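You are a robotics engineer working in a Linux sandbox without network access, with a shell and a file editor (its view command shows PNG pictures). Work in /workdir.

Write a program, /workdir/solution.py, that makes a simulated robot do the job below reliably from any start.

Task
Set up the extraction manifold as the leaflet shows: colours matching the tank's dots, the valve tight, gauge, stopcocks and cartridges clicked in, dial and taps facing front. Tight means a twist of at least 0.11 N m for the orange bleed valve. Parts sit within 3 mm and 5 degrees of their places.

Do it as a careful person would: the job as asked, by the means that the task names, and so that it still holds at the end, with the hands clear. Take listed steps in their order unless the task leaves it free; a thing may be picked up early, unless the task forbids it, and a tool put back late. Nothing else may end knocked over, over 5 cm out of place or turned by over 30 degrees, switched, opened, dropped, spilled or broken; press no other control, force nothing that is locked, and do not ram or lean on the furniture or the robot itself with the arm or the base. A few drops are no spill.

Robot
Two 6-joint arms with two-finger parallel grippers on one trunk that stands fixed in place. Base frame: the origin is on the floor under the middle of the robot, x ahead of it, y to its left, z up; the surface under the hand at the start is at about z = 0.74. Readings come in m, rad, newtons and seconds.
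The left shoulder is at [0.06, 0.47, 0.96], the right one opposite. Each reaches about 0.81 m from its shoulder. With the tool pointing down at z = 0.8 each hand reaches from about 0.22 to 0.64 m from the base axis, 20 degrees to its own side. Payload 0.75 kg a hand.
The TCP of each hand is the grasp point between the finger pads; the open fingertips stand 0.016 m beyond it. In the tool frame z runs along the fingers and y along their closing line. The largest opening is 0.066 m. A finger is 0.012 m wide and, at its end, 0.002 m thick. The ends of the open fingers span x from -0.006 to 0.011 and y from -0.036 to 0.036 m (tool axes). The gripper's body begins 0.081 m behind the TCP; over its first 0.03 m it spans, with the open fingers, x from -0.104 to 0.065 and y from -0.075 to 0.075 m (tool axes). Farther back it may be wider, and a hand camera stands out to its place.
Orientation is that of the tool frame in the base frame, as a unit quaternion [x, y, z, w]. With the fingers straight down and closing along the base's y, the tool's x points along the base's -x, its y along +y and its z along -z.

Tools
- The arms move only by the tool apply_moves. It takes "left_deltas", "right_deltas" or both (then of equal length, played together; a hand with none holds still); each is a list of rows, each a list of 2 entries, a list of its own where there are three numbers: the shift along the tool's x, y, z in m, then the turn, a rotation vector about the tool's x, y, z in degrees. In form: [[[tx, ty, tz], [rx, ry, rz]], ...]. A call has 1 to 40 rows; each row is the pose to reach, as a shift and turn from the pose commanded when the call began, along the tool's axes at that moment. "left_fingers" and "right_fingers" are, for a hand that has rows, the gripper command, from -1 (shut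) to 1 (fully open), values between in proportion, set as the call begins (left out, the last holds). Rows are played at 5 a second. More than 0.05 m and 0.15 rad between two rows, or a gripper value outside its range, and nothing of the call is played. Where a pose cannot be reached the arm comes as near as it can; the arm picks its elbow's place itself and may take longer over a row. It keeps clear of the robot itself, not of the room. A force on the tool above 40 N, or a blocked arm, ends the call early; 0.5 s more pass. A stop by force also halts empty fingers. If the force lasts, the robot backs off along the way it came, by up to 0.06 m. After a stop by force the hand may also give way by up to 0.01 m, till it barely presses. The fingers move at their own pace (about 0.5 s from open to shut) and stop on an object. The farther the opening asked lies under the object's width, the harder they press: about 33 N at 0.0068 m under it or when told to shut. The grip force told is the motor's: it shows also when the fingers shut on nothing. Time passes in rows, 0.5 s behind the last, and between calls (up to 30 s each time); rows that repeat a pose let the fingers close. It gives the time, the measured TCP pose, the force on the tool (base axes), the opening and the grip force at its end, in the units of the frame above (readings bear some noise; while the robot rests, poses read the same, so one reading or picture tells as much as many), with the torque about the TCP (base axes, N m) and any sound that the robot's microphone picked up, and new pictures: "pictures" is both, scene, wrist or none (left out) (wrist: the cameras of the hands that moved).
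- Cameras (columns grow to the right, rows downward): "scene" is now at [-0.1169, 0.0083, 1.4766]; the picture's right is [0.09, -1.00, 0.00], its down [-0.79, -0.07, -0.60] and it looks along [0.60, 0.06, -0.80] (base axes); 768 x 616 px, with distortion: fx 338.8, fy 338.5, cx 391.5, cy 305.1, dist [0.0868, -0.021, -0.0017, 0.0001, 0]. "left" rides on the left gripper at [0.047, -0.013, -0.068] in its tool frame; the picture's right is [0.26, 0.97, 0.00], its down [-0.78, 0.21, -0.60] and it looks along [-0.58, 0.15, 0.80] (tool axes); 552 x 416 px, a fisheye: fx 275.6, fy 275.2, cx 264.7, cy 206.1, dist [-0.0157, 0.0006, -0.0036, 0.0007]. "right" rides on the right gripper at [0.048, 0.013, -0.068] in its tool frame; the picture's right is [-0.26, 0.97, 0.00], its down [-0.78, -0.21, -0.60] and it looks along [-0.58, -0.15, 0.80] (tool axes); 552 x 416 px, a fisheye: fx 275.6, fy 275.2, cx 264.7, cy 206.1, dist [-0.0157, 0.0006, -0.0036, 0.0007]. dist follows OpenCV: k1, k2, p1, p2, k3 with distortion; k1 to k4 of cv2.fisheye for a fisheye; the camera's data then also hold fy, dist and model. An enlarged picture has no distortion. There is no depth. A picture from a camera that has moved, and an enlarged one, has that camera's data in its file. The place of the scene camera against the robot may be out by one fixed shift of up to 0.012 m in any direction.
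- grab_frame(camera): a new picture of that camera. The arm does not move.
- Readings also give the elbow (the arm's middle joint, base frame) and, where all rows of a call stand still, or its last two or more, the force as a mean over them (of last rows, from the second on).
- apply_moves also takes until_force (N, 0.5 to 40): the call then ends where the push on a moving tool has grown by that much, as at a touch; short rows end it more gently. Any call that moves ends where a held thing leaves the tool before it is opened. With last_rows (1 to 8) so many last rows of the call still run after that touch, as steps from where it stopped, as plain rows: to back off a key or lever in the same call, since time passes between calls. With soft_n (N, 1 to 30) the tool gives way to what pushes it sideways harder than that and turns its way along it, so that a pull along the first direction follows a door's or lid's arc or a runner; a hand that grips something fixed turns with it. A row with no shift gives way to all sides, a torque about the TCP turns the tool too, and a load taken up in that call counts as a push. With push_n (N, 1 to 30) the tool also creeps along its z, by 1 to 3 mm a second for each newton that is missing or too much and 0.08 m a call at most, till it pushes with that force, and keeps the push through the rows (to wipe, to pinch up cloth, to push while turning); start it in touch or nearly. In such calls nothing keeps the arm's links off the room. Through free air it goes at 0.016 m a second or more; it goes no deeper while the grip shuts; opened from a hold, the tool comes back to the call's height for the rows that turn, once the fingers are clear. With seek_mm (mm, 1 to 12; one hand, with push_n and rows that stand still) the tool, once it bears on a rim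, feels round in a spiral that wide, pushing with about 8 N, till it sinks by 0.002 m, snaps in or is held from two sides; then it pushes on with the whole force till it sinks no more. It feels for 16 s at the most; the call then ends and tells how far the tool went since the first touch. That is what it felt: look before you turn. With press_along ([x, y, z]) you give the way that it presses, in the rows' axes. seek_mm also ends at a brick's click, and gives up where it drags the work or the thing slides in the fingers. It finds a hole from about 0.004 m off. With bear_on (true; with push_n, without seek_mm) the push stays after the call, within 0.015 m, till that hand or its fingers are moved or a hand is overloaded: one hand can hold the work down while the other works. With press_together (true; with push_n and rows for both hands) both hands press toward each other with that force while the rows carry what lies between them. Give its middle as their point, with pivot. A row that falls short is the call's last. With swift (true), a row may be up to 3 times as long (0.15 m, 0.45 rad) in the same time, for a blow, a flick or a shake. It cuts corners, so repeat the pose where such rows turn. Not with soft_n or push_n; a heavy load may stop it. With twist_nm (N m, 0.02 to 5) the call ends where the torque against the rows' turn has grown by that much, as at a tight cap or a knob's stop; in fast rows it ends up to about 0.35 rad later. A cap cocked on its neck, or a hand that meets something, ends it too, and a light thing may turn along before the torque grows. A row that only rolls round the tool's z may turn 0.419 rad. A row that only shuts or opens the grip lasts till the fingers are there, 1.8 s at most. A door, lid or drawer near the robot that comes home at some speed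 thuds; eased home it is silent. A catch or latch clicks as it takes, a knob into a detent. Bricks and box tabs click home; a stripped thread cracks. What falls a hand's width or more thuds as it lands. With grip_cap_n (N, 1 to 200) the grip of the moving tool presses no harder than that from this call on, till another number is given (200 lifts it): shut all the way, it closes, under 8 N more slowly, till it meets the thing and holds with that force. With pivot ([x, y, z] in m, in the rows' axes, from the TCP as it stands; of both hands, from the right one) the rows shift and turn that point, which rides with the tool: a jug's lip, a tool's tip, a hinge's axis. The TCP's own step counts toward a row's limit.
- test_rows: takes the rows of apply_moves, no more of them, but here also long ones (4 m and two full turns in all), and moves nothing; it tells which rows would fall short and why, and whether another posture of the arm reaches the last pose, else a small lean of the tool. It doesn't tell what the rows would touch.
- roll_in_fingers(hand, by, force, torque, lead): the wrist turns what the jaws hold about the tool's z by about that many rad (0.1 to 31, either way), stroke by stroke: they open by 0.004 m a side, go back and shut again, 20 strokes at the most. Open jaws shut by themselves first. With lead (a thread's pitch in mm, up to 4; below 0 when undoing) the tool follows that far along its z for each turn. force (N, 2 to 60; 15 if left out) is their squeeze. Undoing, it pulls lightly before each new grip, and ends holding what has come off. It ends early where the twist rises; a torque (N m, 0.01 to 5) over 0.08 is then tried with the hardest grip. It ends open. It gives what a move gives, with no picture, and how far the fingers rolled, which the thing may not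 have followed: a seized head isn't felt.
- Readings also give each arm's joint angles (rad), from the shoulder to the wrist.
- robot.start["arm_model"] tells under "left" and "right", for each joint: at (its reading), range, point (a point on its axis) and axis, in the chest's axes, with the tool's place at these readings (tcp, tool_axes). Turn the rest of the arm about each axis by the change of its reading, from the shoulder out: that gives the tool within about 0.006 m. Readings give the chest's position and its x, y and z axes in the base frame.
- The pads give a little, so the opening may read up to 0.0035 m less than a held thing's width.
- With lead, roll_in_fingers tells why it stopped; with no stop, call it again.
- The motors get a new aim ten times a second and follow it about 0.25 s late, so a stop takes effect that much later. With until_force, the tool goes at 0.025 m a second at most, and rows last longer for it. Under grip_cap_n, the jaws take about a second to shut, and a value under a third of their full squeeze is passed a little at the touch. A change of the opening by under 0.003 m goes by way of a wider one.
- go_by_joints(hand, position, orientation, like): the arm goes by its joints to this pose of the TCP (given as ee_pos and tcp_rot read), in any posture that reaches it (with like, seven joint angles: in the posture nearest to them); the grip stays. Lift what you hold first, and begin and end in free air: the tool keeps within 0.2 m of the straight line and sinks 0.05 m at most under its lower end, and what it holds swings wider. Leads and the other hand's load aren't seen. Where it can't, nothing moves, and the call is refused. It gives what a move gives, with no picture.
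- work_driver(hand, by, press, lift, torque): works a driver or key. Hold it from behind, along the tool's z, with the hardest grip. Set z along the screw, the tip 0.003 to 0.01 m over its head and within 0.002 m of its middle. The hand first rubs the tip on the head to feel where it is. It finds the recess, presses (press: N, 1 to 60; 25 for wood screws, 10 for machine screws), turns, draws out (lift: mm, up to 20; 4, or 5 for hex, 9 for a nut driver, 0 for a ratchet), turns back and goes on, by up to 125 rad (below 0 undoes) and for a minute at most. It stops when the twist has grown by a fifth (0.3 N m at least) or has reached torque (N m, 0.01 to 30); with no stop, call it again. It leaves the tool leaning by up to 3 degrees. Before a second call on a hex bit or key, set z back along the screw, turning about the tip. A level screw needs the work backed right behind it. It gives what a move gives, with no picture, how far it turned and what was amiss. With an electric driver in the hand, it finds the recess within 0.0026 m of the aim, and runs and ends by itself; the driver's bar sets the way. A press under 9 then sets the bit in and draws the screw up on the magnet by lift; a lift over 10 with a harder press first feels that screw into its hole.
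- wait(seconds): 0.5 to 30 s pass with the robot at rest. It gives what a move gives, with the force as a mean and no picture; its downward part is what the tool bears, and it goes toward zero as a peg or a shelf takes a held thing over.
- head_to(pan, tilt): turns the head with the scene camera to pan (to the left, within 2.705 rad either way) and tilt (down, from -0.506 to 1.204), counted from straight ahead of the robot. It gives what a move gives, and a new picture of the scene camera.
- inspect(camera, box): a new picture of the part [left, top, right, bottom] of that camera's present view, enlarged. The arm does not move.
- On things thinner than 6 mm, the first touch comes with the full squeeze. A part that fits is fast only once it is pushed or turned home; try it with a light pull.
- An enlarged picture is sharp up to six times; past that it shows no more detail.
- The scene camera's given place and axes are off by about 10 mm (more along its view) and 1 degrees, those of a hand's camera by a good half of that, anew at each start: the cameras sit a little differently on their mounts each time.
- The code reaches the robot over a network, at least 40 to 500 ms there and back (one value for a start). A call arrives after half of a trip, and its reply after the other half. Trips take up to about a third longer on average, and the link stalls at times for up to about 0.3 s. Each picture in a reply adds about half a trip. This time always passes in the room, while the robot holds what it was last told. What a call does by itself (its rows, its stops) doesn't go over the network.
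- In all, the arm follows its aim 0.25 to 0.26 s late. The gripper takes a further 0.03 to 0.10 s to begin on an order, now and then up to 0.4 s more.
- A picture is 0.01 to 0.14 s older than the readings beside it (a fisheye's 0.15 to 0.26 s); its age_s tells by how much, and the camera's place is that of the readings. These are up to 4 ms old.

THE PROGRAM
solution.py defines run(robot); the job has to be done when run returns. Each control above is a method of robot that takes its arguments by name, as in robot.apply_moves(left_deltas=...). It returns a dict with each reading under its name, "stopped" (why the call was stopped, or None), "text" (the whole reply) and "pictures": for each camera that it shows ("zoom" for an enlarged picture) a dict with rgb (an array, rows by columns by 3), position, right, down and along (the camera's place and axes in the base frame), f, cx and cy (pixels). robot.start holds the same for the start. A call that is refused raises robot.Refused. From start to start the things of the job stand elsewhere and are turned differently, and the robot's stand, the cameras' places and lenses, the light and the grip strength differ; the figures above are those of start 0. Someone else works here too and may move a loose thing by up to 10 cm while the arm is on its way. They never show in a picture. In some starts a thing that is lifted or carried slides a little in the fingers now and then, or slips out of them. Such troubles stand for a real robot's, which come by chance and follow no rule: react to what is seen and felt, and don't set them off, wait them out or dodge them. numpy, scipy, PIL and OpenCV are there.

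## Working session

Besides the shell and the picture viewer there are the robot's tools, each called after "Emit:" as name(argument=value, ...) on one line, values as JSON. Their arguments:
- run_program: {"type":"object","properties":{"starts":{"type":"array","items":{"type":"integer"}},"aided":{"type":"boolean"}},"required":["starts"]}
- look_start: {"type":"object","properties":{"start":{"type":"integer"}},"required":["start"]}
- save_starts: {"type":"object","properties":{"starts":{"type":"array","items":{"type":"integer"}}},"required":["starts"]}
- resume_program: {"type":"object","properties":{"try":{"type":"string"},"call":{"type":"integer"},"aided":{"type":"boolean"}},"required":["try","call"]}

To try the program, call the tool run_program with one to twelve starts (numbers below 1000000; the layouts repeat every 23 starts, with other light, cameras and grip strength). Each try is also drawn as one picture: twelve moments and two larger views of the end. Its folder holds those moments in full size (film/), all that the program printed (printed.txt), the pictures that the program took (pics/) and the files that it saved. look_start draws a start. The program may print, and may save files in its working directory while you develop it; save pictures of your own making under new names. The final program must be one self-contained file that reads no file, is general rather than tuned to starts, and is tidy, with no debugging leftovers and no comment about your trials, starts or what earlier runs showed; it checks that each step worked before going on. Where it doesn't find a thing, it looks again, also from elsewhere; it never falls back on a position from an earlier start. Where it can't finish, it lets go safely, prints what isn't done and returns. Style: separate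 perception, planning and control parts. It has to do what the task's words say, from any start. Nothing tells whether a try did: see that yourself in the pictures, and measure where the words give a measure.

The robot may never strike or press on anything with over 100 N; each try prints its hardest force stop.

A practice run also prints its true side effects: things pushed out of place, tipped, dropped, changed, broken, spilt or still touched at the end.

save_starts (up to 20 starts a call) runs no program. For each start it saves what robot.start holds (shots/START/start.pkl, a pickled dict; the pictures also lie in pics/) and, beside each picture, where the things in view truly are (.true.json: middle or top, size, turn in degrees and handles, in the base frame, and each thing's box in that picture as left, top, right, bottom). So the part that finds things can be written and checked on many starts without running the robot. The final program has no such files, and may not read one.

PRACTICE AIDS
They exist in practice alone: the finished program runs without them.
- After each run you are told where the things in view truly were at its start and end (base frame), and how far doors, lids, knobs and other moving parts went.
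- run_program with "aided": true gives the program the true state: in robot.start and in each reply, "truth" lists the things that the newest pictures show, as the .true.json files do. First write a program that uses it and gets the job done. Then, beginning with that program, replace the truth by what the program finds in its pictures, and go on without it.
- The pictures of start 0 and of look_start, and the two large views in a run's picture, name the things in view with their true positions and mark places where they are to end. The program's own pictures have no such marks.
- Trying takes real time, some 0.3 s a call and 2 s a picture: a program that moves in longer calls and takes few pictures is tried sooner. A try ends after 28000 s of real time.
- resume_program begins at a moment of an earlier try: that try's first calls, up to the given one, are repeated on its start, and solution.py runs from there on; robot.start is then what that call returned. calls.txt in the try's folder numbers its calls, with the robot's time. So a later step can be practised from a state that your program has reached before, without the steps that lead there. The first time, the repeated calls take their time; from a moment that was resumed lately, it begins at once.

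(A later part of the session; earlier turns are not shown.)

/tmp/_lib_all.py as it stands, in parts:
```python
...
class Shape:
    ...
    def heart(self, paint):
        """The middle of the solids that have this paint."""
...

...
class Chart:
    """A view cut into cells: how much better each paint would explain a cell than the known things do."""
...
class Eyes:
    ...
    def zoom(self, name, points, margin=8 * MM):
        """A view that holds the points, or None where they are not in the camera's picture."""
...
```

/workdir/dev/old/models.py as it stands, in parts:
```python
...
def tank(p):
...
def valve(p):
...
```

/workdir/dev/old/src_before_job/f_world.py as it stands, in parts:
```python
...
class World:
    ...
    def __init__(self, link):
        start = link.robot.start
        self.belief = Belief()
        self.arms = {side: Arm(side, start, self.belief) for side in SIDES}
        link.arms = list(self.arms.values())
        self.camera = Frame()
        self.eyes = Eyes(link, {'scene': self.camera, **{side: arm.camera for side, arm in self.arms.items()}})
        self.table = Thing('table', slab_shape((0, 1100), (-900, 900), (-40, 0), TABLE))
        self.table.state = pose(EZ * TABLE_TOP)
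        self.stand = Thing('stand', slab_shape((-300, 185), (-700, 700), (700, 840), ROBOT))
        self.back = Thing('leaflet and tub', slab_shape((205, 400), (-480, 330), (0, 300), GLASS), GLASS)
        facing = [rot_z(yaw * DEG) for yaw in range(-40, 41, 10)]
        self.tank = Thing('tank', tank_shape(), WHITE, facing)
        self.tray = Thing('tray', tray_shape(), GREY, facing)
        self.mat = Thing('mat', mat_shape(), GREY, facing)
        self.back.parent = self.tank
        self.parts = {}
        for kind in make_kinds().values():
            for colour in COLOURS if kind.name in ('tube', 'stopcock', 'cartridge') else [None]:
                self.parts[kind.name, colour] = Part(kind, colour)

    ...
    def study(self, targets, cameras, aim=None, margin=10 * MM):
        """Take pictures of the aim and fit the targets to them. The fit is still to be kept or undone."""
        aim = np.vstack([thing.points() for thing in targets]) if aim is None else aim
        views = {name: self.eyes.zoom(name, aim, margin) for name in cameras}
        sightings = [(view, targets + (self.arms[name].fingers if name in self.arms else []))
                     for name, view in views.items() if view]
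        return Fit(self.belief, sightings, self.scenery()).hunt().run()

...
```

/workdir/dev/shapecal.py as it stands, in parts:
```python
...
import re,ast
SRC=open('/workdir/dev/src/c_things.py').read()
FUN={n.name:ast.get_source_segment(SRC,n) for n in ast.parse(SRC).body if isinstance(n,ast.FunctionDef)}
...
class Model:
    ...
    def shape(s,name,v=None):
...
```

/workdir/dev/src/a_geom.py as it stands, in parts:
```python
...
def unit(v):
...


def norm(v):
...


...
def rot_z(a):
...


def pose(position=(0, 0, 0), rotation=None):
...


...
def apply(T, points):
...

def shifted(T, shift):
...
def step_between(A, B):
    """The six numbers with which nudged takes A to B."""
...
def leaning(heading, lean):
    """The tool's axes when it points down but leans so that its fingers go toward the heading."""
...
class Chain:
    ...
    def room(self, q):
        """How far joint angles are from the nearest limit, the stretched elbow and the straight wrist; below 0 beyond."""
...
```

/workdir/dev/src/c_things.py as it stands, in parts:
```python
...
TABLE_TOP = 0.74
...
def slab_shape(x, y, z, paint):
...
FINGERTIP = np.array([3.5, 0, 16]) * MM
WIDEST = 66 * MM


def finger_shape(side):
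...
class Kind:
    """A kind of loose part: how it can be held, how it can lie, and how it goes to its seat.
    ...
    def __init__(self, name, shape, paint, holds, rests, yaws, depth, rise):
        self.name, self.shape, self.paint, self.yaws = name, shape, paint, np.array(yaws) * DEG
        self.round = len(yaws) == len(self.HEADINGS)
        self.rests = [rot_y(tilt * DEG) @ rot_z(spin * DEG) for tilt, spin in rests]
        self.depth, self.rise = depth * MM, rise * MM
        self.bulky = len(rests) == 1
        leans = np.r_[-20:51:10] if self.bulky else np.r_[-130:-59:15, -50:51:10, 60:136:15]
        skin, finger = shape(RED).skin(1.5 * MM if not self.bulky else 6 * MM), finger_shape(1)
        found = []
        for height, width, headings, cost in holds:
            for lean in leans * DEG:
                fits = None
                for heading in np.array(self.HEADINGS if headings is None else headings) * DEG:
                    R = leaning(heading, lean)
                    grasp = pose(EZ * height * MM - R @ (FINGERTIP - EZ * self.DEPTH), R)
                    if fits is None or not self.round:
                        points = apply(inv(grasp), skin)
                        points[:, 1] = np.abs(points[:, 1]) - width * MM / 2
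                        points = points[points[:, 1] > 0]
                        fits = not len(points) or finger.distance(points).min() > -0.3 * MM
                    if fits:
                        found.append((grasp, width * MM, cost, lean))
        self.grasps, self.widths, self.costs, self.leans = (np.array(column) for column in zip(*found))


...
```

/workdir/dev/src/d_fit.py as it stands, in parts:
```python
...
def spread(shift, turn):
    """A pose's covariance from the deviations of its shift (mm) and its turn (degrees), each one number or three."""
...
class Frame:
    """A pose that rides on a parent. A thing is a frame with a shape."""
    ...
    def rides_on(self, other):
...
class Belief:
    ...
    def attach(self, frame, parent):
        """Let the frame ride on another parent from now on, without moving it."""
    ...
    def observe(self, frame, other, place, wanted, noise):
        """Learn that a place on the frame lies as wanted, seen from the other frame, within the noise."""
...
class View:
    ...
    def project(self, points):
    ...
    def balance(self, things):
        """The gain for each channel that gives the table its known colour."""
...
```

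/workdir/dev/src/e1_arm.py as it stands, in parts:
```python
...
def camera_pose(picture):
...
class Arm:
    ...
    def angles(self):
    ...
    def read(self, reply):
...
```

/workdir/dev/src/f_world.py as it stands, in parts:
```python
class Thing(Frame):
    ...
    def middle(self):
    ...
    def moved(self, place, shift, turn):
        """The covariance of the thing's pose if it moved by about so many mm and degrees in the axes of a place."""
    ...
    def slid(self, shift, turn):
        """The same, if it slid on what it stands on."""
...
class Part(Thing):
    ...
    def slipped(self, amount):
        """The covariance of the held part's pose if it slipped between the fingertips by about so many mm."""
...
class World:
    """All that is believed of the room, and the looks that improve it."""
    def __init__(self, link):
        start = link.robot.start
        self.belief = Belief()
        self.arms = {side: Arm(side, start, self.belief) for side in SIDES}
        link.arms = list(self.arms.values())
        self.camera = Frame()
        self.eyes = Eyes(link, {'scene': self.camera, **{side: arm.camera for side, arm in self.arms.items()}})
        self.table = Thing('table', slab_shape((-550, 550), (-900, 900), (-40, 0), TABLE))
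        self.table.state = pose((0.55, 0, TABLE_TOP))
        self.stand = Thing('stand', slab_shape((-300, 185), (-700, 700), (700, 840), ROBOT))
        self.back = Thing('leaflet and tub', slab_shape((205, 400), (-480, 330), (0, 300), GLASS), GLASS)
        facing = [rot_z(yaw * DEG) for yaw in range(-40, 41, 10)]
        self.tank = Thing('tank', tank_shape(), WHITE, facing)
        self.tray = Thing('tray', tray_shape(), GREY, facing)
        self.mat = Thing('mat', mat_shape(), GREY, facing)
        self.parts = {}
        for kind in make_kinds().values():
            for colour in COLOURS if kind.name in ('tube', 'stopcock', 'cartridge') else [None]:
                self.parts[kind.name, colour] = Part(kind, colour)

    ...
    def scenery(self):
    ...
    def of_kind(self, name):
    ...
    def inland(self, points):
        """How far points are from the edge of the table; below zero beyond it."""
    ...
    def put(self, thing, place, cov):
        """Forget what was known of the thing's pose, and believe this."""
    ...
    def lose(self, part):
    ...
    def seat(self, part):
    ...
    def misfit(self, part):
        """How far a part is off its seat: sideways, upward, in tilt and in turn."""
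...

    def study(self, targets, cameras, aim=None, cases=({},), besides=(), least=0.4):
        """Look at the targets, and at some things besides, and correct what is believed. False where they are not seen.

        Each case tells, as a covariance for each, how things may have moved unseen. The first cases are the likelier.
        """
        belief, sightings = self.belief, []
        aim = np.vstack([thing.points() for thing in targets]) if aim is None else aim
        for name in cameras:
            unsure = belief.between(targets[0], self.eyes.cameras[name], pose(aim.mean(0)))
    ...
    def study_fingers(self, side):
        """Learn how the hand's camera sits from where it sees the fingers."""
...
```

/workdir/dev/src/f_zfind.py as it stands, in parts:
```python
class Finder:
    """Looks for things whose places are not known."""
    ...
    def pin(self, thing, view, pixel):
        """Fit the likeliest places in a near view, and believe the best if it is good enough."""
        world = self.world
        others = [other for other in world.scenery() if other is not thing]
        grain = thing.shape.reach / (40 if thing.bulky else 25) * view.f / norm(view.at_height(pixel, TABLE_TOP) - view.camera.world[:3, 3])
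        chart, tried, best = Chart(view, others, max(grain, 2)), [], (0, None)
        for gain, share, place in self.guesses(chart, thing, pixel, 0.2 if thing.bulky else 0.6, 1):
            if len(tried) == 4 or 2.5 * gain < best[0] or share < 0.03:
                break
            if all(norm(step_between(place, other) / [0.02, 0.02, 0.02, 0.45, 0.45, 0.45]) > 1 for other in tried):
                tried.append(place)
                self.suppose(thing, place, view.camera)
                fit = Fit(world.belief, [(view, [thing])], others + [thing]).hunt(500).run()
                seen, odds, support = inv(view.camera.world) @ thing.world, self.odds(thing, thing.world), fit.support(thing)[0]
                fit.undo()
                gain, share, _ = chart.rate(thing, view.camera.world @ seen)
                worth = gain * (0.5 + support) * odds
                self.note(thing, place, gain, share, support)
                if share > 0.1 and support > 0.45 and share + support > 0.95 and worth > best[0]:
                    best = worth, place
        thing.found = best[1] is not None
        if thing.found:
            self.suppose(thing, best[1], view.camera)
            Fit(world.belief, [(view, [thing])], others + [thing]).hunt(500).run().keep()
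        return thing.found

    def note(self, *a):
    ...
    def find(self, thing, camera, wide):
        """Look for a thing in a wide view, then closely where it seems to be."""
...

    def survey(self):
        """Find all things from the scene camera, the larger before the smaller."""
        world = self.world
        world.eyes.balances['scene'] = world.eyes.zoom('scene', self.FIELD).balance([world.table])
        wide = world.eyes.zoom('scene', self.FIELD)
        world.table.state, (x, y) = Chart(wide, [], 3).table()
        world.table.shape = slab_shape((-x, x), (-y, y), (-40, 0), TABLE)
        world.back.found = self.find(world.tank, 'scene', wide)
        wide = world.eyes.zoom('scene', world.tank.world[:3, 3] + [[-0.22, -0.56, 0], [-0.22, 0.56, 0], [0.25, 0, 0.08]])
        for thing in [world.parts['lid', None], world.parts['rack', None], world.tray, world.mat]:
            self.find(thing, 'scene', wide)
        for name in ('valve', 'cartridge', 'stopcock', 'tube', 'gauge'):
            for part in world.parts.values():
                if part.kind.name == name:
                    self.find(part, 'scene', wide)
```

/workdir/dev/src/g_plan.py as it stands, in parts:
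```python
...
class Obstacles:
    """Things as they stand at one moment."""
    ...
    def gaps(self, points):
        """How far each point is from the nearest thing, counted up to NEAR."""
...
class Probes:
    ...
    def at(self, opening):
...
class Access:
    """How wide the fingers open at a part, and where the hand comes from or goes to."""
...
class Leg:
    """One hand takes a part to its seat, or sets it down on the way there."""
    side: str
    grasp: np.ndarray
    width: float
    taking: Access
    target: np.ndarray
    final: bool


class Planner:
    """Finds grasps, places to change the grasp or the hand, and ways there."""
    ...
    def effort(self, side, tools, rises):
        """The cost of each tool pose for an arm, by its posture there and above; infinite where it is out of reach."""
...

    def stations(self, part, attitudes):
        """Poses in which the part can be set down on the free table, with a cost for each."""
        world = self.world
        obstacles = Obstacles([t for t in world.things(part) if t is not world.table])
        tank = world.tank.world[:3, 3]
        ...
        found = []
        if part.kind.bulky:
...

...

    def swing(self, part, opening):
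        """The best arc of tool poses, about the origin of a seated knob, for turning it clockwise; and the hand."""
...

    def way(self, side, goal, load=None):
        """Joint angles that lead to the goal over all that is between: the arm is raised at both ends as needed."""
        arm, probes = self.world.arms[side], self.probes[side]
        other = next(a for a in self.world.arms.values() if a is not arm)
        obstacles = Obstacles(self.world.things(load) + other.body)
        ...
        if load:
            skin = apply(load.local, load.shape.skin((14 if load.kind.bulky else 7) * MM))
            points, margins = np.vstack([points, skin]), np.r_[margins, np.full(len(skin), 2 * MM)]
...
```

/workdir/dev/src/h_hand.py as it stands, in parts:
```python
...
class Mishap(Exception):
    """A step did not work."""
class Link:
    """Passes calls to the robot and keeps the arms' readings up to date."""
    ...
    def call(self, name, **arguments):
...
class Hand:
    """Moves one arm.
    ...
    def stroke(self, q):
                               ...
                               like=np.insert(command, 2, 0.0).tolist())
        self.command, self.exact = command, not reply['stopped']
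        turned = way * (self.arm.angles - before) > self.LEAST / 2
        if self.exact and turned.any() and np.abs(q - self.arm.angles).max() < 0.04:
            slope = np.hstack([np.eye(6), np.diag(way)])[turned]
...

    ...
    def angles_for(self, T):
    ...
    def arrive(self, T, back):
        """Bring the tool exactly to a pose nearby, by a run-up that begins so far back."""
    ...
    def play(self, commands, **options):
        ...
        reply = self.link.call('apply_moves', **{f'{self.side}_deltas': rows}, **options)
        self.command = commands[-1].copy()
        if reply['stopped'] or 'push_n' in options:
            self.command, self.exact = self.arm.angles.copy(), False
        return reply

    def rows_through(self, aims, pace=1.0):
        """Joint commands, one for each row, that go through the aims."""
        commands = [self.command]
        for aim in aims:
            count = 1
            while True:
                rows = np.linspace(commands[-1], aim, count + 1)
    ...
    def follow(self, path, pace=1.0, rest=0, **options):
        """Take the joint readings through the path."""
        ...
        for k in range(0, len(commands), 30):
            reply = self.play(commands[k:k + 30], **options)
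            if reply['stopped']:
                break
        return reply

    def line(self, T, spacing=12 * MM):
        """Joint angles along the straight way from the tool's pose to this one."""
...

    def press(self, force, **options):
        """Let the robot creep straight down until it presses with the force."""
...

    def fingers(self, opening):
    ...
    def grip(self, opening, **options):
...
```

```bash
cd /workdir; python - <<'EOF'
def sub(f,a,b,n=1):
    s=open('/workdir/dev/src/'+f).read(); assert s.count(a)>=1,(f,a); open('/workdir/dev/src/'+f,'w').write(s.replace(a,b) if n==0 else s.replace(a,b,n))
# things
sub('c_things.py','found.append((grasp, width * MM, cost, lean))','found.append((grasp, width * MM, cost))')
sub('c_things.py','self.grasps, self.widths, self.costs, self.leans =','self.grasps, self.widths, self.costs =')
sub('c_things.py','''WIDEST = 66 * MM
''','''WIDEST = 66 * MM
PAD_GIVE = 1.2 * MM
''')
sub('c_things.py','''        self.bulky = len(rests) == 1
''','''        self.bulky = len(rests) == 1
        self.clicks = name in ('gauge', 'stopcock', 'cartridge')
''')
sub('f_world.py','''        self.parts = {}
''','''        self.back.parent = self.tank
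        self.parts = {}
''')
# finder
sub('f_zfind.py','''                self.note(thing, place, gain, share, support)
                if share > 0.1 and support > 0.45 and share + support > 0.95 and worth > best[0]:''','''                self.note(thing, place, gain, share, support)
                if share > 0.1 and support > 0.45 and share + support > 0.8 and worth > best[0]:''')
s=open('/workdir/dev/src/f_zfind.py').read()
s=s[:s.index('    def survey(self):')]+'''    def chart_table(self):
        world = self.world
        world.table.state, (x, y) = Chart(world.eyes.zoom('scene', self.FIELD), [], 3).table()
        world.table.shape = slab_shape((-x, x), (-y, y), (-40, 0), TABLE)

    def find_lost(self, camera, area):
        """Look over an area for all that is not found, the larger before the smaller."""
        world = self.world
        things = [world.tank, *world.of_kind('lid'), *world.of_kind('rack'), world.tray, world.mat]
        things += [part for name in ('valve', 'cartridge', 'stopcock', 'tube', 'gauge') for part in world.of_kind(name)]
        lost = [thing for thing in things if not thing.found]
        wide = lost and world.eyes.zoom(camera, area)
        for thing in lost if wide else []:
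            self.find(thing, camera, wide)

    def survey(self):
        """Find things from the scene camera: the tank first, then what is round it."""
        world = self.world
        if not world.tank.found:
            world.back.found = self.find(world.tank, 'scene', world.eyes.zoom('scene', self.FIELD))
        if world.tank.found:
            self.find_lost('scene', world.tank.world[:3, 3] + [[-0.22, -0.56, 0], [-0.22, 0.56, 0], [0.25, 0, 0.08]])
        self.find_lost('scene', self.FIELD)

    def review(self):
        """Check from the scene camera that the loose things are where they are believed to be; if not, seek them."""
        world = self.world
        for thing in (world.tank, world.tray, world.mat):
            riders = [part for part in world.parts.values() if part.seated and part.rides_on(thing)]
            cases = [{thing: thing.slid(shift, shift / 3)} for shift in (0.5, 8, 45)]
            thing.found = thing.found and world.study([thing], ['scene'], cases=cases, besides=riders, least=0.35)
        for part in world.parts.values():
            if part.found and not part.seated and not world.holder(part):
                if not world.study([part], ['scene'], cases=[{part: part.slid(0.3, 1)}], least=0.35):
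                    world.lose(part)
        self.survey()

    def try_seat(self, part):
        """Whether a lost part is seen in its seat."""
        world = self.world
        world.put(part, world.seat(part), spread(1000, 60))
        world.belief.observe(part, world.carrier(part)[0], part.world, part.world, spread((1, 1, 3), (2, 2, 15)))
        if not world.study([part], ['scene'], least=0.55):
            world.lose(part)
        return part.found
'''
open('/workdir/dev/src/f_zfind.py','w').write(s)
# planner
s=open('/workdir/dev/src/g_plan.py').read()
a=s.index('    def stations(self'); b=s.index('    def swing(self')
s=s[:a]+'''    def stations(self, part, attitudes, count=1):
        """Poses in which the part can be set down on the free table, with a cost for each."""
        world = self.world
        obstacles = Obstacles([t for t in world.things(part) if t is not world.table])
        spots = np.array([(x, y, TABLE_TOP) for x in np.arange(0.26, 0.52, 0.03) for y in np.arange(-0.2, 0.21, 0.04)])
        spots = spots[(world.inland(spots) > 55 * MM) & (spots[:, 0] < world.tank.world[0, 3] - 0.1)]
        found = []
        if part.bulky:
            if world.mat.found:
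                spots = np.vstack([spots, world.mat.world[:3, 3]])
            skin = part.shape.skin(15 * MM)
            skin = skin[skin[:, 2] < 20 * MM] + EZ * 9 * MM
            for yaw in Kind.HEADINGS * DEG:
                points = spots[:, None] + skin @ rot_z(yaw).T
                free = (obstacles.gaps(points).min(1) > 8 * MM) & (world.inland(points).min(1) > -10 * MM)
                found += [(pose(spot, rot_z(yaw)), 0.0) for spot in spots[free]]
            return found
        ring = np.array([(r * math.cos(a), r * math.sin(a), 5 * MM) for r in (0, 0.02, 0.045) for a in np.arange(8) * math.pi / 4])
        chosen = []
        for spot in sorted(spots, key=lambda p: math.hypot(p[0] - 0.38, p[1])):
            if len(chosen) < count and obstacles.gaps(spot + ring).min() > 15 * MM and all(norm(spot - p) > 0.07 for p in chosen):
                chosen.append(spot)
        for spot, attitude, yaw in itertools.product(chosen, attitudes, Kind.HEADINGS * DEG):
            R = rot_z(yaw) @ attitude
            place = spot - (R @ part.shape.middle) * [1, 1, 0] - EZ * (part.shape.hull @ R[2]).min()
            found.append((pose(place, R), 0.5 * (R[2, 2] < 0.9)))
        return found

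    def leg(self, part):
        """The first leg of the cheapest way of the part to its seat, or None."""
        rests = [R for R in part.kind.rests if R[2, 2] > -0.9]
        best = self._search(part, [])
        for attitudes, count, fair in ((rests[:1], 1, self.DETOUR + 1.5), (rests, 1, 2 * self.DETOUR + 1.5), (rests, 3, np.inf)):
            if best is None or best[0] > fair:
                best = self._search(part, self.stations(part, attitudes, count)) or best
        return best and best[1]

    def _search(self, part, stations):
        """Places and grasps form a graph. Room for the hand is only checked where the cheapest way needs it."""
        world, kind, sides, holder = self.world, part.kind, list(self.world.arms), self.world.holder(part)
        grasps, widths, prices = kind.grasps, kind.widths, kind.costs
        if holder:
            grasps, widths, prices = np.r_[grasps, [inv(part.local)]], np.r_[widths, world.arms[holder].width + PAD_GIVE], np.r_[prices, 0]
        seats = [world.seat(part) @ pose(rotation=rot_z(yaw)) for yaw in kind.yaws]
        places = np.array([part.world] + seats + [place for place, _ in stations])
        goal = np.repeat([False, True, False], [1, len(seats), len(stations)])
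        toll = np.r_[np.inf, np.zeros(len(seats)), [self.DETOUR + cost for _, cost in stations]]
        tools = (places[:, None] @ grasps).reshape(-1, 4, 4)
        keys = np.round(tools[:, :3].reshape(-1, 12) @ np.sqrt(np.arange(2, 14)), 7)
        _, first, index = np.unique(keys, return_index=True, return_inverse=True)
        rises = np.where(goal, kind.rise, self.LIFT)[first // len(grasps)]
        costs = np.concatenate([self.effort(side, tools[first], rises) + self.dislike(part, side, tools[first]) for side in sides])
        index = np.hstack([index.reshape(len(places), -1) + k * len(first) for k in range(len(sides))])
        blind = 3 * np.maximum(0.25 - np.arctan2(-grasps[:, 2, 0], -grasps[:, 2, 2]), 0)
        extra = np.tile(prices / 2 + np.outer(goal, blind), len(sides))
        obstacles, checked = Obstacles(world.things(part)), {}
        if holder:
            column = (sides.index(holder) + 1) * len(grasps) - 1
            extra[0], extra[0, column], costs[index[0, column]], checked[index[0, column]] = np.inf, 0, 0, None
        useful = np.isfinite(costs[index]).sum(0) > 1
        columns, index, extra = np.flatnonzero(useful), index[:, useful], extra[:, useful]
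        while useful.any():
            table = costs[index] + extra
            left, steps = np.where(goal, 0, np.inf), []
            for _ in range(4 if stations else 1):
                onward = table + (left + toll)[:, None]
                steps.append(onward.argmin(0))
                total = table + onward.min(0)
                steps.append(total.argmin(1))
                left = np.where(goal, 0, total.min(1))
            if not np.isfinite(left[0]):
                return None
            way, place = [], 0
            while not goal[place]:
                column = steps.pop()[place]
                way += [(place, column), (steps[-1][column], column)]
                place = steps.pop()[column]
            new = [(place, column) for place, column in way if index[place, column] not in checked]
            for place, column in new:
                side, g = divmod(columns[column], len(grasps))
                own = Obstacles([Frame(places[place], shape=part.shape)])
                access = self.access(sides[side], places[place] @ grasps[g], widths[g], obstacles, own)
                checked[index[place, column]] = access
                costs[index[place, column]] += access.cost if access else np.inf
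            if not new:
                target, column = way[1]
                side, g = divmod(columns[column], len(grasps))
                return left[0], Leg(sides[side], grasps[g], widths[g], checked[index[0, column]], places[target],
                                    bool(goal[target]), sides[columns[way[-1][1]] // len(grasps)])
        return None

    @staticmethod
    def dislike(part, side, tools):
        """The cost of tool poses like those at which something went wrong with this part."""
        cost = np.zeros(len(tools))
        for T in (T for hand, T in part.shunned if hand == side):
            cost += 1.5 * np.exp(-((tools[:, :3, 3] - T[:3, 3]) ** 2).sum(1) / 0.02 ** 2 - ((tools[:, :3, :3] - T[:3, :3]) ** 2).sum((1, 2)) / 0.5)
        return cost

    def order(self, parts):
        """Parts of one kind, those first whose seats are farthest for the hand that fills them."""
        def stretch(part):
            leg = part.found and self.leg(part)
            return norm(self.world.seat(part)[:3, 3] - self.world.arms[leg.last].chain.shoulder) if leg else 0
        return sorted(parts, key=stretch, reverse=True) if len(parts) > 1 else parts

    def aside(self, part):
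        """A tool pose that has the held part, as it is tilted, a little over the free table; or None."""
        side, stations = self.world.holder(part), self.stations(part, [part.world[:3, :3]], 3)
        if not stations:
            return None
        tools = np.array([shifted(place, EZ * 30 * MM) @ inv(part.local) for place, _ in stations])
        costs = self.effort(side, tools, -25 * MM)
        return tools[costs.argmin()] if np.isfinite(costs.min()) else None

'''+s[b:]
s=s.replace('''    """One hand takes a part to its seat, or sets it down on the way there."""''','''    """One hand takes a part to its seat, or sets it down on the way there. Last is the hand that is to seat it."""''')
s=s.replace('''    final: bool
''','''    final: bool
    last: str
''')
s=s.replace('''    def way(self, side, goal, load=None):''','''    def way(self, side, goal):''').replace('''        arm, probes = self.world.arms[side], self.probes[side]
        other =''','''        arm, probes, load = self.world.arms[side], self.probes[side], self.world.load(side)
        other =''')
open('/workdir/dev/src/g_plan.py','w').write(s)
# hand
sub('h_hand.py','''        self.command, self.exact = command, not reply['stopped']
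        turned = way * (self.arm.angles - before) > self.LEAST / 2
        if self.exact and turned.any()''','''        self.command, self.exact = command, True
        self.heed(reply)
        turned = way * (self.arm.angles - before) > self.LEAST / 2
        if turned.any()''')
sub('h_hand.py','''        self.command = commands[-1].copy()
        if reply['stopped'] or 'push_n' in options:
            self.command, self.exact = self.arm.angles.copy(), False
        return reply
''','''        self.command = commands[-1].copy()
        self.heed(reply, 'push_n' in options)
        return reply

    def heed(self, reply, pressing=False):
        """After a stop the robot holds where it is. Only a pressing hand is meant to be stopped."""
        if reply['stopped'] or pressing:
            self.command, self.exact = self.arm.angles.copy(), False
            if not pressing:
                raise Mishap(reply['stopped'])
''')
sub('h_hand.py','''            reply = self.play(commands[k:k + 30], **options)
            if reply['stopped']:
                break
        return reply
''','''            reply = self.play(commands[k:k + 30], **options)
        return reply
''')
sub('h_hand.py','''    def press(self, force''','''    def shift(self, way, **options):
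        """Move the tool in a straight line, as far of the way as it reaches."""
        for share in (1, 0.7, 0.4, 0.2):
            T = shifted(self.arm.tool.world, share * way)
            if self.chain.room(self.arm.angles_for(T)) > 0.01:
                return self.follow(self.line(T), **options)
        return None

    def press(self, force''')
EOF
cat > dev/src/i_job.py <<'EOF'


class Mover:
    """Takes the hands from place to place. While one works, the other waits at its side."""

    def __init__(self, link, planner):
        self.planner, self.world, self.parked = planner, planner.world, set()
        self.hands = {side: Hand(link, arm) for side, arm in self.world.arms.items()}

    def go(self, side, T, **options):
        hand = self.hands[side]
        if not hand.exact:
            hand.stroke(hand.arm.angles)
        path = self.planner.way(side, hand.angles_for(T))
        if path is None:
            raise Mishap('no free way was found')
        self.parked.discard(side)
        hand.follow(path, **options)

    def park(self, *sides):
        for side in sides:
            if side not in self.parked:
                self.go(side, pose([0.27, 0.42 * SIDES[side], 1.03], leaning(0, 0.15)))
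                self.parked.add(side)

    def travel(self, side, T, **options):
        self.park(*(other for other in SIDES if other != side))
        self.go(side, T, **options)

    def peer(self, side, point, distance, heading, lean):
        """Bring a hand's camera to look at a point, leaning more if need be. False where it cannot."""
        arm = self.world.arms[side]
        for more in (0, 0.15, 0.3, 0.45):
            R = leaning(heading, lean + more)
            T = pose(point - R @ (arm.camera.local[:3, 3] + unit([-0.12, 0, 1]) * distance), R)
            goal = arm.angles_for(T)
            if arm.chain.room(goal) > 0.08 and self.planner.gap(side, T) > 15 * MM and self.planner.way(side, goal):
                self.travel(side, T, rest=1)
                return True
        return False

    def get_clear(self, side):
        """From wherever a mishap left it, take a hand up and to its side."""
        hand, load = self.hands[side], self.world.load(side)
        if load and hand.arm.width < 1.5 * MM:
            self.world.lose(load)
        if self.world.load(side):
            hand.shift(EZ * float(np.clip(self.world.tank.world[2, 3] + 0.15 - load.points()[:, 2].min(), 0, load.kind.rise)))
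        else:
            hand.grip(min(hand.arm.width + 8 * MM, WIDEST), grip_cap_n=200)
            hand.shift(-hand.arm.tool.world[:3, 2] * 35 * MM)
        hand.shift(EZ * 40 * MM)
        self.park(side)


class Scout:
    """Gets to know the room and the robot's own errors, and seeks what is lost."""

    def __init__(self, link, mover):
        self.link, self.mover, self.world, self.finder = link, mover, mover.world, Finder(mover.world)

    def prepare(self):
        world, eyes = self.world, self.world.eyes
        self.mover.park(*SIDES)
        picture = self.link.call('head_to', pan=0.0, tilt=0.88)['pictures']['scene']
        world.put(world.camera, camera_pose(picture), spread((9, 9, 18), 0.7))
        eyes.balances['scene'] = eyes.zoom('scene', Finder.FIELD).balance([world.table])
        self.finder.chart_table()
        self.finder.survey()
        for side, hand in self.mover.hands.items():
            eyes.balances[side] = eyes.zoom(side, Finder.FIELD * [1, 0.25, 1] + EY * 0.3 * SIDES[side]).balance(world.scenery())
            for opening in (16 * MM, WIDEST):
                hand.grip(opening)
                world.study_fingers(side)
        if not world.tank.found:
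            self.search(world.tank)
        for side in SIDES:
            self.calibrate(side)
        self.mover.park(*SIDES)
        self.finder.chart_table()
        world.back.state, world.back.parent = world.back.world, None

    def calibrate(self, side):
        """Look at known things from several postures, so that the arm's offsets come out."""
        world, s = self.world, SIDES[side]
        near = [thing for thing in ([world.mat, *world.of_kind('rack'), *world.of_kind('lid')] if s > 0 else [world.tray]) if thing.found]
        near = min(near, key=lambda thing: norm(thing.middle() - world.arms[side].chain.shoulder), default=world.tank)
        for target, offset, distance, heading, lean in ((world.tank, (0, s * 0.05, 0.09), 0.25, -0.6, 0.6),
                                                        (world.tank, (0, s * 0.1, 0.09), 0.22, -1.3, 0.5),
                                                        (near, (0, 0, 0.06), 0.25, 0.2, 0.3)):
            if self.mover.peer(side, target.world[:3, 3] + offset, distance, s * heading, lean):
                upright = [part for part in world.parts.values() if part.found and part is not target and part.world[2, 2] > 0.9]
                world.study([target], [side], besides=upright * (target is near), least=0.45)

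    def search(self, thing):
        """Look for a lost thing with the hands' cameras: where it was last, then all over the table."""
        world = self.world
        spots = [np.array([x, y, TABLE_TOP + 0.03]) for x in (0.36, 0.5, 0.64) for y in (-0.42, -0.21, 0, 0.21, 0.42)]
        for spot in sorted(spots, key=lambda spot: norm(spot - thing.world[:3, 3])):
            side = 'left' if spot[1] > 0 else 'right'
            outward = spot - world.arms[side].chain.shoulder
            if self.mover.peer(side, spot, 0.32, math.atan2(outward[1], outward[0]), 0.1):
                self.finder.find_lost(side, spot + 0.13 * np.array([[-1, -1, 0], [-1, 1, 0], [1, -1, 0], [1, 1, 0]]))
            if thing.found:
                return
        raise Mishap('it is not found')


class Fitter:
    """What the hands do with a part. Each step raises a Mishap where it does not work."""

    HOVER, WATCH = 2.5 * MM, 14 * MM
    KNOB_OPENING, KNOB_GRIP, PITCH, TIGHT = 34 * MM, 15, 1 * MM, 0.11

    def __init__(self, mover, finder):
        self.mover, self.world, self.planner, self.hands, self.finder = mover, mover.world, mover.planner, mover.hands, finder
        self.attempt = None

    def approach(self, part, leg):
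        """Bring the hand over a part and look at it. False where it lies otherwise than was planned for."""
        world, hand, planned = self.world, self.hands[leg.side], part.world @ leg.grasp
        self.attempt = leg.side, planned
        watch = shifted(planned, leg.taking.back + EZ * 20 * MM)
        if hand.chain.room(hand.arm.angles_for(watch)) < 0.02:
            watch = shifted(planned, leg.taking.back)
        self.mover.travel(leg.side, watch, rest=1, **hand.fingers(leg.taking.opening))
        near = [thing for thing in (world.tank, world.tray) if thing.found and Obstacles([thing]).gaps(part.points()).min() < 15 * MM]
        cases = [{part: part.slid(0.3, 1)}, {part: part.slid(5, 10)}]
        trusted = part.sure or part.world[2, 2] > 0.9
        if not (trusted and world.study([part], [leg.side], cases=cases, besides=near, least=0.45 if part.sure or part.bulky else 0.55)):
            view = not part.bulky and world.eyes.zoom(leg.side, part.points(), 30 * MM)
            if not (view and self.finder.pin(part, view, view.project(apply(part.world, part.shape.heart(part.paint))))):
                world.lose(part)
                raise Mishap('it is not seen where it was')
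        first, part.sure = not part.sure, True
        step = step_between(planned, part.world @ leg.grasp)
        return norm(step[:3]) < 4 * MM and norm(step[3:]) < 0.1 and not (first and self.in_seat(part))

    def grasp(self, part, leg):
        hand = self.hands[leg.side]
        hand.arrive(part.world @ leg.grasp, leg.taking.back)
        hand.grip(0, grip_cap_n=200)
        if abs(hand.arm.width + PAD_GIVE - leg.width) > 2.5 * MM:
            part.sure = False
            raise Mishap('the fingers did not shut on it')
        self.world.belief.attach(part, hand.arm.tool)

    def take(self, part, leg):
        lift = part.kind.rise if self.world.misfit(part)[0] < 20 * MM else 0
        self.grasp(part, leg)
        part.fast = False
        self.hands[leg.side].shift(EZ * max(lift, Planner.LIFT), rest=1)
        self.look_in_hand(part, [leg.side])

    def look_in_hand(self, part, cameras, carrier=None, mouth=None, slip=1.0):
        """See how the part sits in the fingers and, if one is given, where its carrier is."""
        targets = [part, carrier] if carrier else [part]
        cases = [{part: part.slipped(amount)} for amount in (slip, 4, 9)]
        if carrier:
            cases = [{**case, carrier: carrier.slid(0.3, 0.1)} for case in cases]
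            cases.append({part: part.slipped(slip), carrier: carrier.slid(6, 2)})
        aim = part.points() if mouth is None else np.vstack([part.points(), mouth])
        part.sure = self.world.study(targets, cameras, aim, cases)
        if not part.sure:
            raise Mishap('it is not seen in the fingers, or its seat is not')

    def bring(self, part, leg):
        """Carry the part until it hovers exactly over its target. Gives the tool's pose for each height over that."""
        world, hand, kind = self.world, self.hands[leg.side], part.kind
        carrier = world.carrier(part)[0] if leg.final else None
        local = inv(carrier.world) @ leg.target if carrier else None
        depth, rise = (kind.depth, kind.rise) if carrier else (0, 30 * MM)

        def target(height=0.0):
            return shifted(carrier.world @ local if carrier else leg.target, EZ * height)

        def tool_at(height):
            return target(height) @ inv(part.local)

        def look(slip):
            mouth = apply(target(), [[0, 0, depth], [0, 0, depth - 8 * MM]])
            self.look_in_hand(part, [leg.side, 'scene'] if carrier else [leg.side], carrier, mouth, slip)

        self.attempt = leg.side, tool_at(0)
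        self.mover.travel(leg.side, tool_at(rise))
        if rise > depth + self.WATCH + 20 * MM:
            hand.follow(hand.line(tool_at(depth + self.WATCH + 10 * MM)))
        hand.arrive(tool_at(depth + self.WATCH), EZ * 10 * MM)
        look(1.0)
        if not self.planner.leaving(leg.side, part, tool_at(0), target(), leg.width):
            raise Mishap('there is no room for the hand as it holds the part')
        for attempt in range(5):
            hand.arrive(tool_at(depth + self.HOVER), EZ * 10 * MM)
            if attempt == 0 and carrier:
                look(0.2)
            if norm((inv(target()) @ part.world)[:2, 3] if carrier else (part.world - target())[:2, 3]) < 0.5 * MM:
                break
        return tool_at

    @staticmethod
    def lower(hand, tool_at):
        """Let the part down until it bears lightly; gives how high it then is."""
        def height():
            return hand.arm.tool.world[2, 3] - tool_at(0)[2, 3]

        aim = height()
        while aim > -6 * MM and height() - aim < 1.3 * MM:
            aim = max(aim - 12 * MM, 1.5 * MM) if aim > 3.5 * MM else aim - 1.6 * MM
            hand.follow([hand.angles_for(tool_at(aim))])
        return height()

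    def place(self, part, leg):
        hand = self.hands[leg.side]
        tool_at = self.bring(part, leg)
        if leg.final and part.kind.clicks:
            part.fast = 'snap' in hand.press(9, seek_mm=2.5)['text']
            if not part.fast:
                raise Mishap('it did not click')
        elif self.lower(hand, tool_at) > (8 if part.name == 'valve' else 4) * MM:
            raise Mishap('it did not go down')
        self.let_go(part, leg)

    def let_go(self, part, leg):
        world, hand = self.world, self.hands[leg.side]
        carrier = world.carrier(part)[0]
        world.belief.attach(part, None)
        access = self.planner.leaving(leg.side, part, hand.arm.tool.world, part.world, leg.width)
        access = access or Access(leg.width + 6 * MM, EZ * Planner.BACK, 0)
        hand.grip(access.opening)
        hand.shift(access.back, rest=1)
        cases = [{part: part.moved(part.world, shift, turn)} for shift, turn in ((1, 2), (4, 8))]
        if leg.final:
            cases = [{**case, carrier: carrier.slid(0.7, 0.3)} for case in cases]
        if not world.study([part], [leg.side, 'scene'], cases=cases, besides=[carrier] * leg.final):
            world.lose(part)
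            raise Mishap('it did not stay where it was put')

    def in_seat(self, part):
        """Whether the part is in its seat, though it may be turned there, or not be home."""
        aside, above, tilt, _ = self.world.misfit(part)
        slack = 2 if part.fast else 1
        return aside < slack * 2.2 * MM and abs(above) < (7 if part.name == 'valve' else slack * 2.5) * MM and tilt < slack * 4.5 * DEG

    def straighten(self, part, leg):
        """Turn a part in its seat until it faces the front."""
        hand = self.hands[leg.side]
        self.grasp(part, leg)
        for _ in range(2):
            about = pose(part.world[:3, 3])
            hand.stroke(hand.angles_for(about @ pose(rotation=rot_z(-self.world.misfit(part)[3])) @ inv(about) @ hand.arm.tool.world))
        self.let_go(part, leg)

    def tighten(self, valve):
        """Turn the valve down stroke by stroke. The grip is light, so that it slips soon after the valve is tight."""
        world = self.world
        side, arc = self.planner.swing(valve, self.KNOB_OPENING)
        if side is None or len(arc) < 6:
            raise Mishap('there is no room to turn it')
        hand, stroke = self.hands[side], (len(arc) - 2) * 5 / 360
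        self.attempt = None

        def look():
            cases = [{world.tank: world.tank.slid(shift, shift / 3), valve: valve.moved(valve.world, (0.3, 0.3, 2), 1)} for shift in (1, 6)]
            if not world.study([valve, world.tank], [side, 'scene'], valve.points(), cases):
                world.lose(valve)
                raise Mishap('it is not seen in its port')
            return world.misfit(valve)[1]

        def sweep():
            reply = hand.follow(hand.angles_for(origin @ arc[1::2]), rest=3)
            return -reply[f'{side}_wrist_torque'][2] * -1

        world.belief.attach(valve, world.tank)
        self.mover.travel(side, shifted(pose(valve.world[:3, 3]) @ arc[0], EZ * 30 * MM), rest=1, **hand.fingers(self.KNOB_OPENING))
        left = float(np.clip(look(), 0, 4.5 * MM))
        origin = pose(world.seat(valve)[:3, 3] + EZ * (left - MM))
        hand.arrive(origin @ arc[0], EZ * 30 * MM)
        twists = []
        while len(twists) < (left / self.PITCH + 2.5) / stroke and not valve.fast:
            hand.grip(0, grip_cap_n=self.KNOB_GRIP)
            if abs(hand.arm.width + PAD_GIVE - valve.kind.widths[0]) > 3 * MM:
                raise Mishap('the fingers did not shut on it')
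            twists.append(sweep())
            hand.grip(self.KNOB_OPENING, grip_cap_n=200)
            valve.fast = len(twists) > 1 and min(twists[-2:]) > self.TIGHT + 0.05
            origin[2, 3] = max(origin[2, 3] - stroke * self.PITCH, world.seat(valve)[2, 3] - MM)
            hand.follow(hand.angles_for(origin @ arc[-3:1:-2]))
            hand.stroke(hand.angles_for(origin @ arc[0]))
        hand.shift(EZ * 30 * MM, rest=1)
        valve.fast = look() < 1.5 * MM and valve.fast
        if not valve.fast:
            raise Mishap('it did not get tight')

    def put_away(self, part):
        """Set a held part down gently on the free table, and leave it there."""
        side, T = self.world.holder(part), self.planner.aside(part)
        hand = self.hands[side]
        if T is not None:
            self.mover.travel(side, T)
        hand.press(2)
        self.world.lose(part)
        self.mover.get_clear(side)


# ======================================================================================
# The job
# ======================================================================================


class Job:
    """Fits the parts in the leaflet's order. Each step is chosen by the part's state, so that a mishap is made good."""

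    ORDER = ('valve', 'gauge', 'rack', 'tube', 'lid', 'stopcock', 'cartridge')
    MISHAPS, STEPS = 5, 30

    def __init__(self, robot):
        link = Link(robot)
        self.world = World(link)
        self.planner = Planner(self.world)
        self.mover = Mover(link, self.planner)
        self.scout = Scout(link, self.mover)
        self.fitter = Fitter(self.mover, self.scout.finder)

    def step(self, part):
        world, fitter = self.world, self.fitter
        if not part.found:
            return self.scout.search(part)
        held = world.holder(part)
        there = not held and part.sure and fitter.in_seat(part)
        if there and part.name == 'valve' and not part.fast:
            return fitter.tighten(part)
        home = there and (part.fast or not part.kind.clicks)
        if home and abs(world.misfit(part)[3]) < 3 * DEG:
            return world.accept(part)
        leg = self.planner.leg(part)
        if leg is None:
            raise Mishap('no way to grasp and place it was found')
        if held:
            fitter.place(part, leg)
        elif fitter.approach(part, leg):
            if home and part.fast:
                fitter.straighten(part, leg)
            else:
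                fitter.take(part, leg)
                fitter.place(part, leg)
        return None

    def recover(self, part, again):
        """After a mishap: clear the view, and find out where everything is. Again tells that it was not the first."""
        world = self.world
        if self.fitter.attempt:
            part.shunned.append(self.fitter.attempt)
        self.fitter.attempt = None
        was_near = world.misfit(part)[0] < 20 * MM
        for side in SIDES:
            if side not in self.mover.parked:
                self.mover.get_clear(side)
        if world.holder(part) and again and not part.sure:
            self.fitter.put_away(part)
        if was_near and not part.found:
            self.scout.finder.try_seat(part)
        self.scout.finder.review()

    def install(self, part):
        mishaps, upset = 0, False
        for _ in range(self.STEPS):
            try:
                if upset:
                    self.recover(part, mishaps > 1)
                    upset = False
                if mishaps < self.MISHAPS:
                    self.step(part)
            except Mishap as mishap:
                print(f'{part.name}: {mishap}')
                mishaps, upset = mishaps + 1, True
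            if part.seated or mishaps >= self.MISHAPS + 3 * upset:
                break
        if self.world.holder(part):
            self.fitter.put_away(part)

    def work(self):
        self.scout.prepare()
        for name in self.ORDER:
            parts = self.planner.order(self.world.of_kind(name))
            for part in parts + parts:
                if not part.seated:
                    self.install(part)
            if not all(part.seated for part in parts):
                return

    def run(self):
        try:
            self.work()
            self.mover.park(*SIDES)
        except Mishap as mishap:
            print(f'Stopped: {mishap}')
        undone = [part.name for part in self.world.parts.values() if not part.seated]
        print('Not done: ' + ', '.join(undone) if undone else 'The manifold is set up.')


def run(robot):
    Job(robot).run()
EOF
python - <<'EOF'
def sub(f,a,b,n=1):
    s=open('/workdir/dev/src/'+f).read(); assert s.count(a)>=1,(f,a); open('/workdir/dev/src/'+f,'w').write(s.replace(a,b) if n==0 else s.replace(a,b,n))
sub('i_job.py',"return -reply[f'{side}_wrist_torque'][2] * -1","return reply[f'{side}_wrist_torque'][2]")
sub('g_plan.py','''    def stations(self''','''    def leaving(self, side, part, tool, place, width):
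        """The best way for the hand to leave a part at a place, or None."""
        return self.access(side, tool, width, Obstacles(self.world.things(part)), Obstacles([Frame(place, shape=part.shape)]))

    def gap(self, side, tool):
        """How near a hand would be to anything at a tool pose."""
        return Obstacles(self.world.things()).gaps(apply(tool, self.probes[side].at(self.world.arms[side].width))).min()

    def stations(self''')
sub('f_world.py','''    def study(self''','''    def accept(self, part):
        """The part is seated: it is where its seat lets it be, and rides on its carrier from now on."""
        carrier, turn = self.carrier(part)[0], inv(self.seat(part)) @ part.world
        wanted = self.seat(part) @ pose(rotation=rot_z(math.atan2(turn[1, 0], turn[0, 0])))
        play = {'rack': (3, 0.1), 'tube': (1, 1.5), 'lid': (0.8, 0.1)}.get(part.kind.name, (0.3, 0.7))
        self.belief.observe(part, carrier, part.world, wanted, spread((play[0], play[0], 0.4), (play[1], play[1], 30)))
        self.belief.attach(part, carrier)
        part.seated = True

    def study(self''')
EOF
sed -i 's/load.kind.bulky/load.bulky/' dev/src/g_plan.py; grep -n "kind.bulky" dev/src/*.py
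```

```text
(no output)
```

Emit:
run_program(starts=[1,3,6], aided=true)

```text
start 1: the simulator could not run this start; take another

start 3: the simulator could not run this start; take another

start 6: the simulator could not run this start; take another
```

```bash
cd /workdir; ls -t runs | head -5; for d in $(ls -dt runs/* | head -3); do echo == $d; ls $d | head -20; cat $d/printed.txt 2>/dev/null | tail; tail -5 $d/log.txt 2>/dev/null; done; free -m; df -h /workdir /tmp; ps aux | grep -c python
```

```text
029_start1
029_start6
029_start3
028_start32
028_start31
== runs/029_start1
dumps.txt
gauge.pkl
log.txt
pics
printed.txt
solution.py
v000_fingers.jpg
v001_fingers.jpg
v002_fingers.jpg
v003_fingers.jpg
v004_tank.jpg
v005_tank.jpg
v006_rack.jpg
v007_tank.jpg
v008_tank.jpg
v009_tray.jpg
v010_valve.jpg
v011_valve.jpg
v012_valve.jpg
v013_valve.jpg
gauge: no way to grasp and place it was found
gauge: no way to grasp and place it was found
  v48 ok 1/1 s gauge 73/66 s0.1 [-0.  0.  0.  0.  0. -0.] err [ 7.   0.6 -0.7] tilt 0/0 yaw 0/-0.4
  v49 ok 1/1 s rack 99/150 s0.1 [ 0.  0.  0. -0. -0. -0.] err [1.  1.3 0.2] tilt 0/0 yaw 178/-1.3
  v50 ok 1/1 s tube 100/40 s0.1 [-0.1  0.1  0.   0.   0.   0. ] err [7.6 1.2 0. ] tilt 0/0
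  v51 ok 1/1 s tube 98/42 s0.1 [-0. -0.  0. -0.  0. -0.] err [ 7.2  1.4 -0.2] tilt 0/0
  v52 ok 1/1 s tube 100/40 s0.1 [-0.1  0.1  0.1  0.   0.   0. ] err [7.7 1.3 0.1] tilt 0/0
== runs/029_start6
dumps.txt
gauge.pkl
log.txt
pics
printed.txt
solution.py
v000_pin_green_stopcock.jpg
v001_fingers.jpg
v002_fingers.jpg
v003_fingers.jpg
v004_fingers.jpg
v005_tank.jpg
v006_tank.jpg
v007_rack.jpg
v008_tank.jpg
v009_tank.jpg
v010_tray.jpg
v011_valve.jpg
v012_valve.jpg
v013_valve.jpg
gauge: no way to grasp and place it was found
gauge: no way to grasp and place it was found
gauge: no way to grasp and place it was found
  v66 ok 1/1 s mat 96/69 s0.7 [ 0.3  0.1 -0.1  0.   0.   0. ] 
  v67 ok 1/1 s gauge 70/77 s0.2 [-0. -0. -0. -0.  0.  0.] err [ 2.2 -0.2 -0. ] tilt 0/1 yaw -1/-1.8
  v68 ok 1/1 s rack 98/163 s0.0 [ 0. -0.  0.  0. -0.  0.] err [3.  0.5 0.3] tilt 11/11 yaw -173/6.7
  v69 ok 1/1 s tube 98/48 s0.1 [-0.  0.  0.  0.  0. -0.] err [2.9 0.1 0.4] tilt 0/0
  v70 ok 1/1 s tube 98/50 s0.0 [-0. -0.  0. -0.  0.  0.] err [ 3.2  0.3 -0.3] tilt 0/0
== runs/029_start3
dumps.txt
gauge.pkl
log.txt
pics
printed.txt
solution.py
v000_fingers.jpg
v001_fingers.jpg
v002_fingers.jpg
v003_fingers.jpg
v004_tank.jpg
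v005_tank.jpg
v006_rack.jpg
v007_tank.jpg
v008_tank.jpg
v009_tray.jpg
v010_valve.jpg
v011_valve.jpg
v012_valve.jpg
v013_valve.jpg
valve: it did not go down
gauge: no way to grasp and place it was found
gauge: no way to grasp and place it was found
  v67 ok 1/1 s tank 98/317 valve 100/21 s0.4 [ 0. -0. -0. -0. -0. -0.] 
  v68 ok 1/1 s tray 90/169 s0.3 [-0.  0.  0.  0. -0.  0.] 
  v69 ok 1/1 s mat 89/72 s0.1 [-0. -0.  0. -0.  0.  0.] 
  v70 ok 1/1 s gauge 69/65 s0.3 [-0.   0.1 -0.   0.2  0.1  0.1] err [10.2 12.2  0.1] tilt 0/1 yaw 0/0.0
  v71 ok 1/1 s rack 99/146 s0.1 [-0. -0.  0.  0.  0.  0.] err [ 3.3 11.  -0.7] tilt 0/0 yaw 148/-31.8
               total        used        free      shared  buff/cache   available
Mem:            3987         362        3412          13         435        3625
Swap:              0           0           0
Filesystem      Size  Used Avail Use% Mounted on
/dev/vda        252G  3.2G   78G   4% /
/dev/vda        252G  3.2G   78G   4% /
2
```

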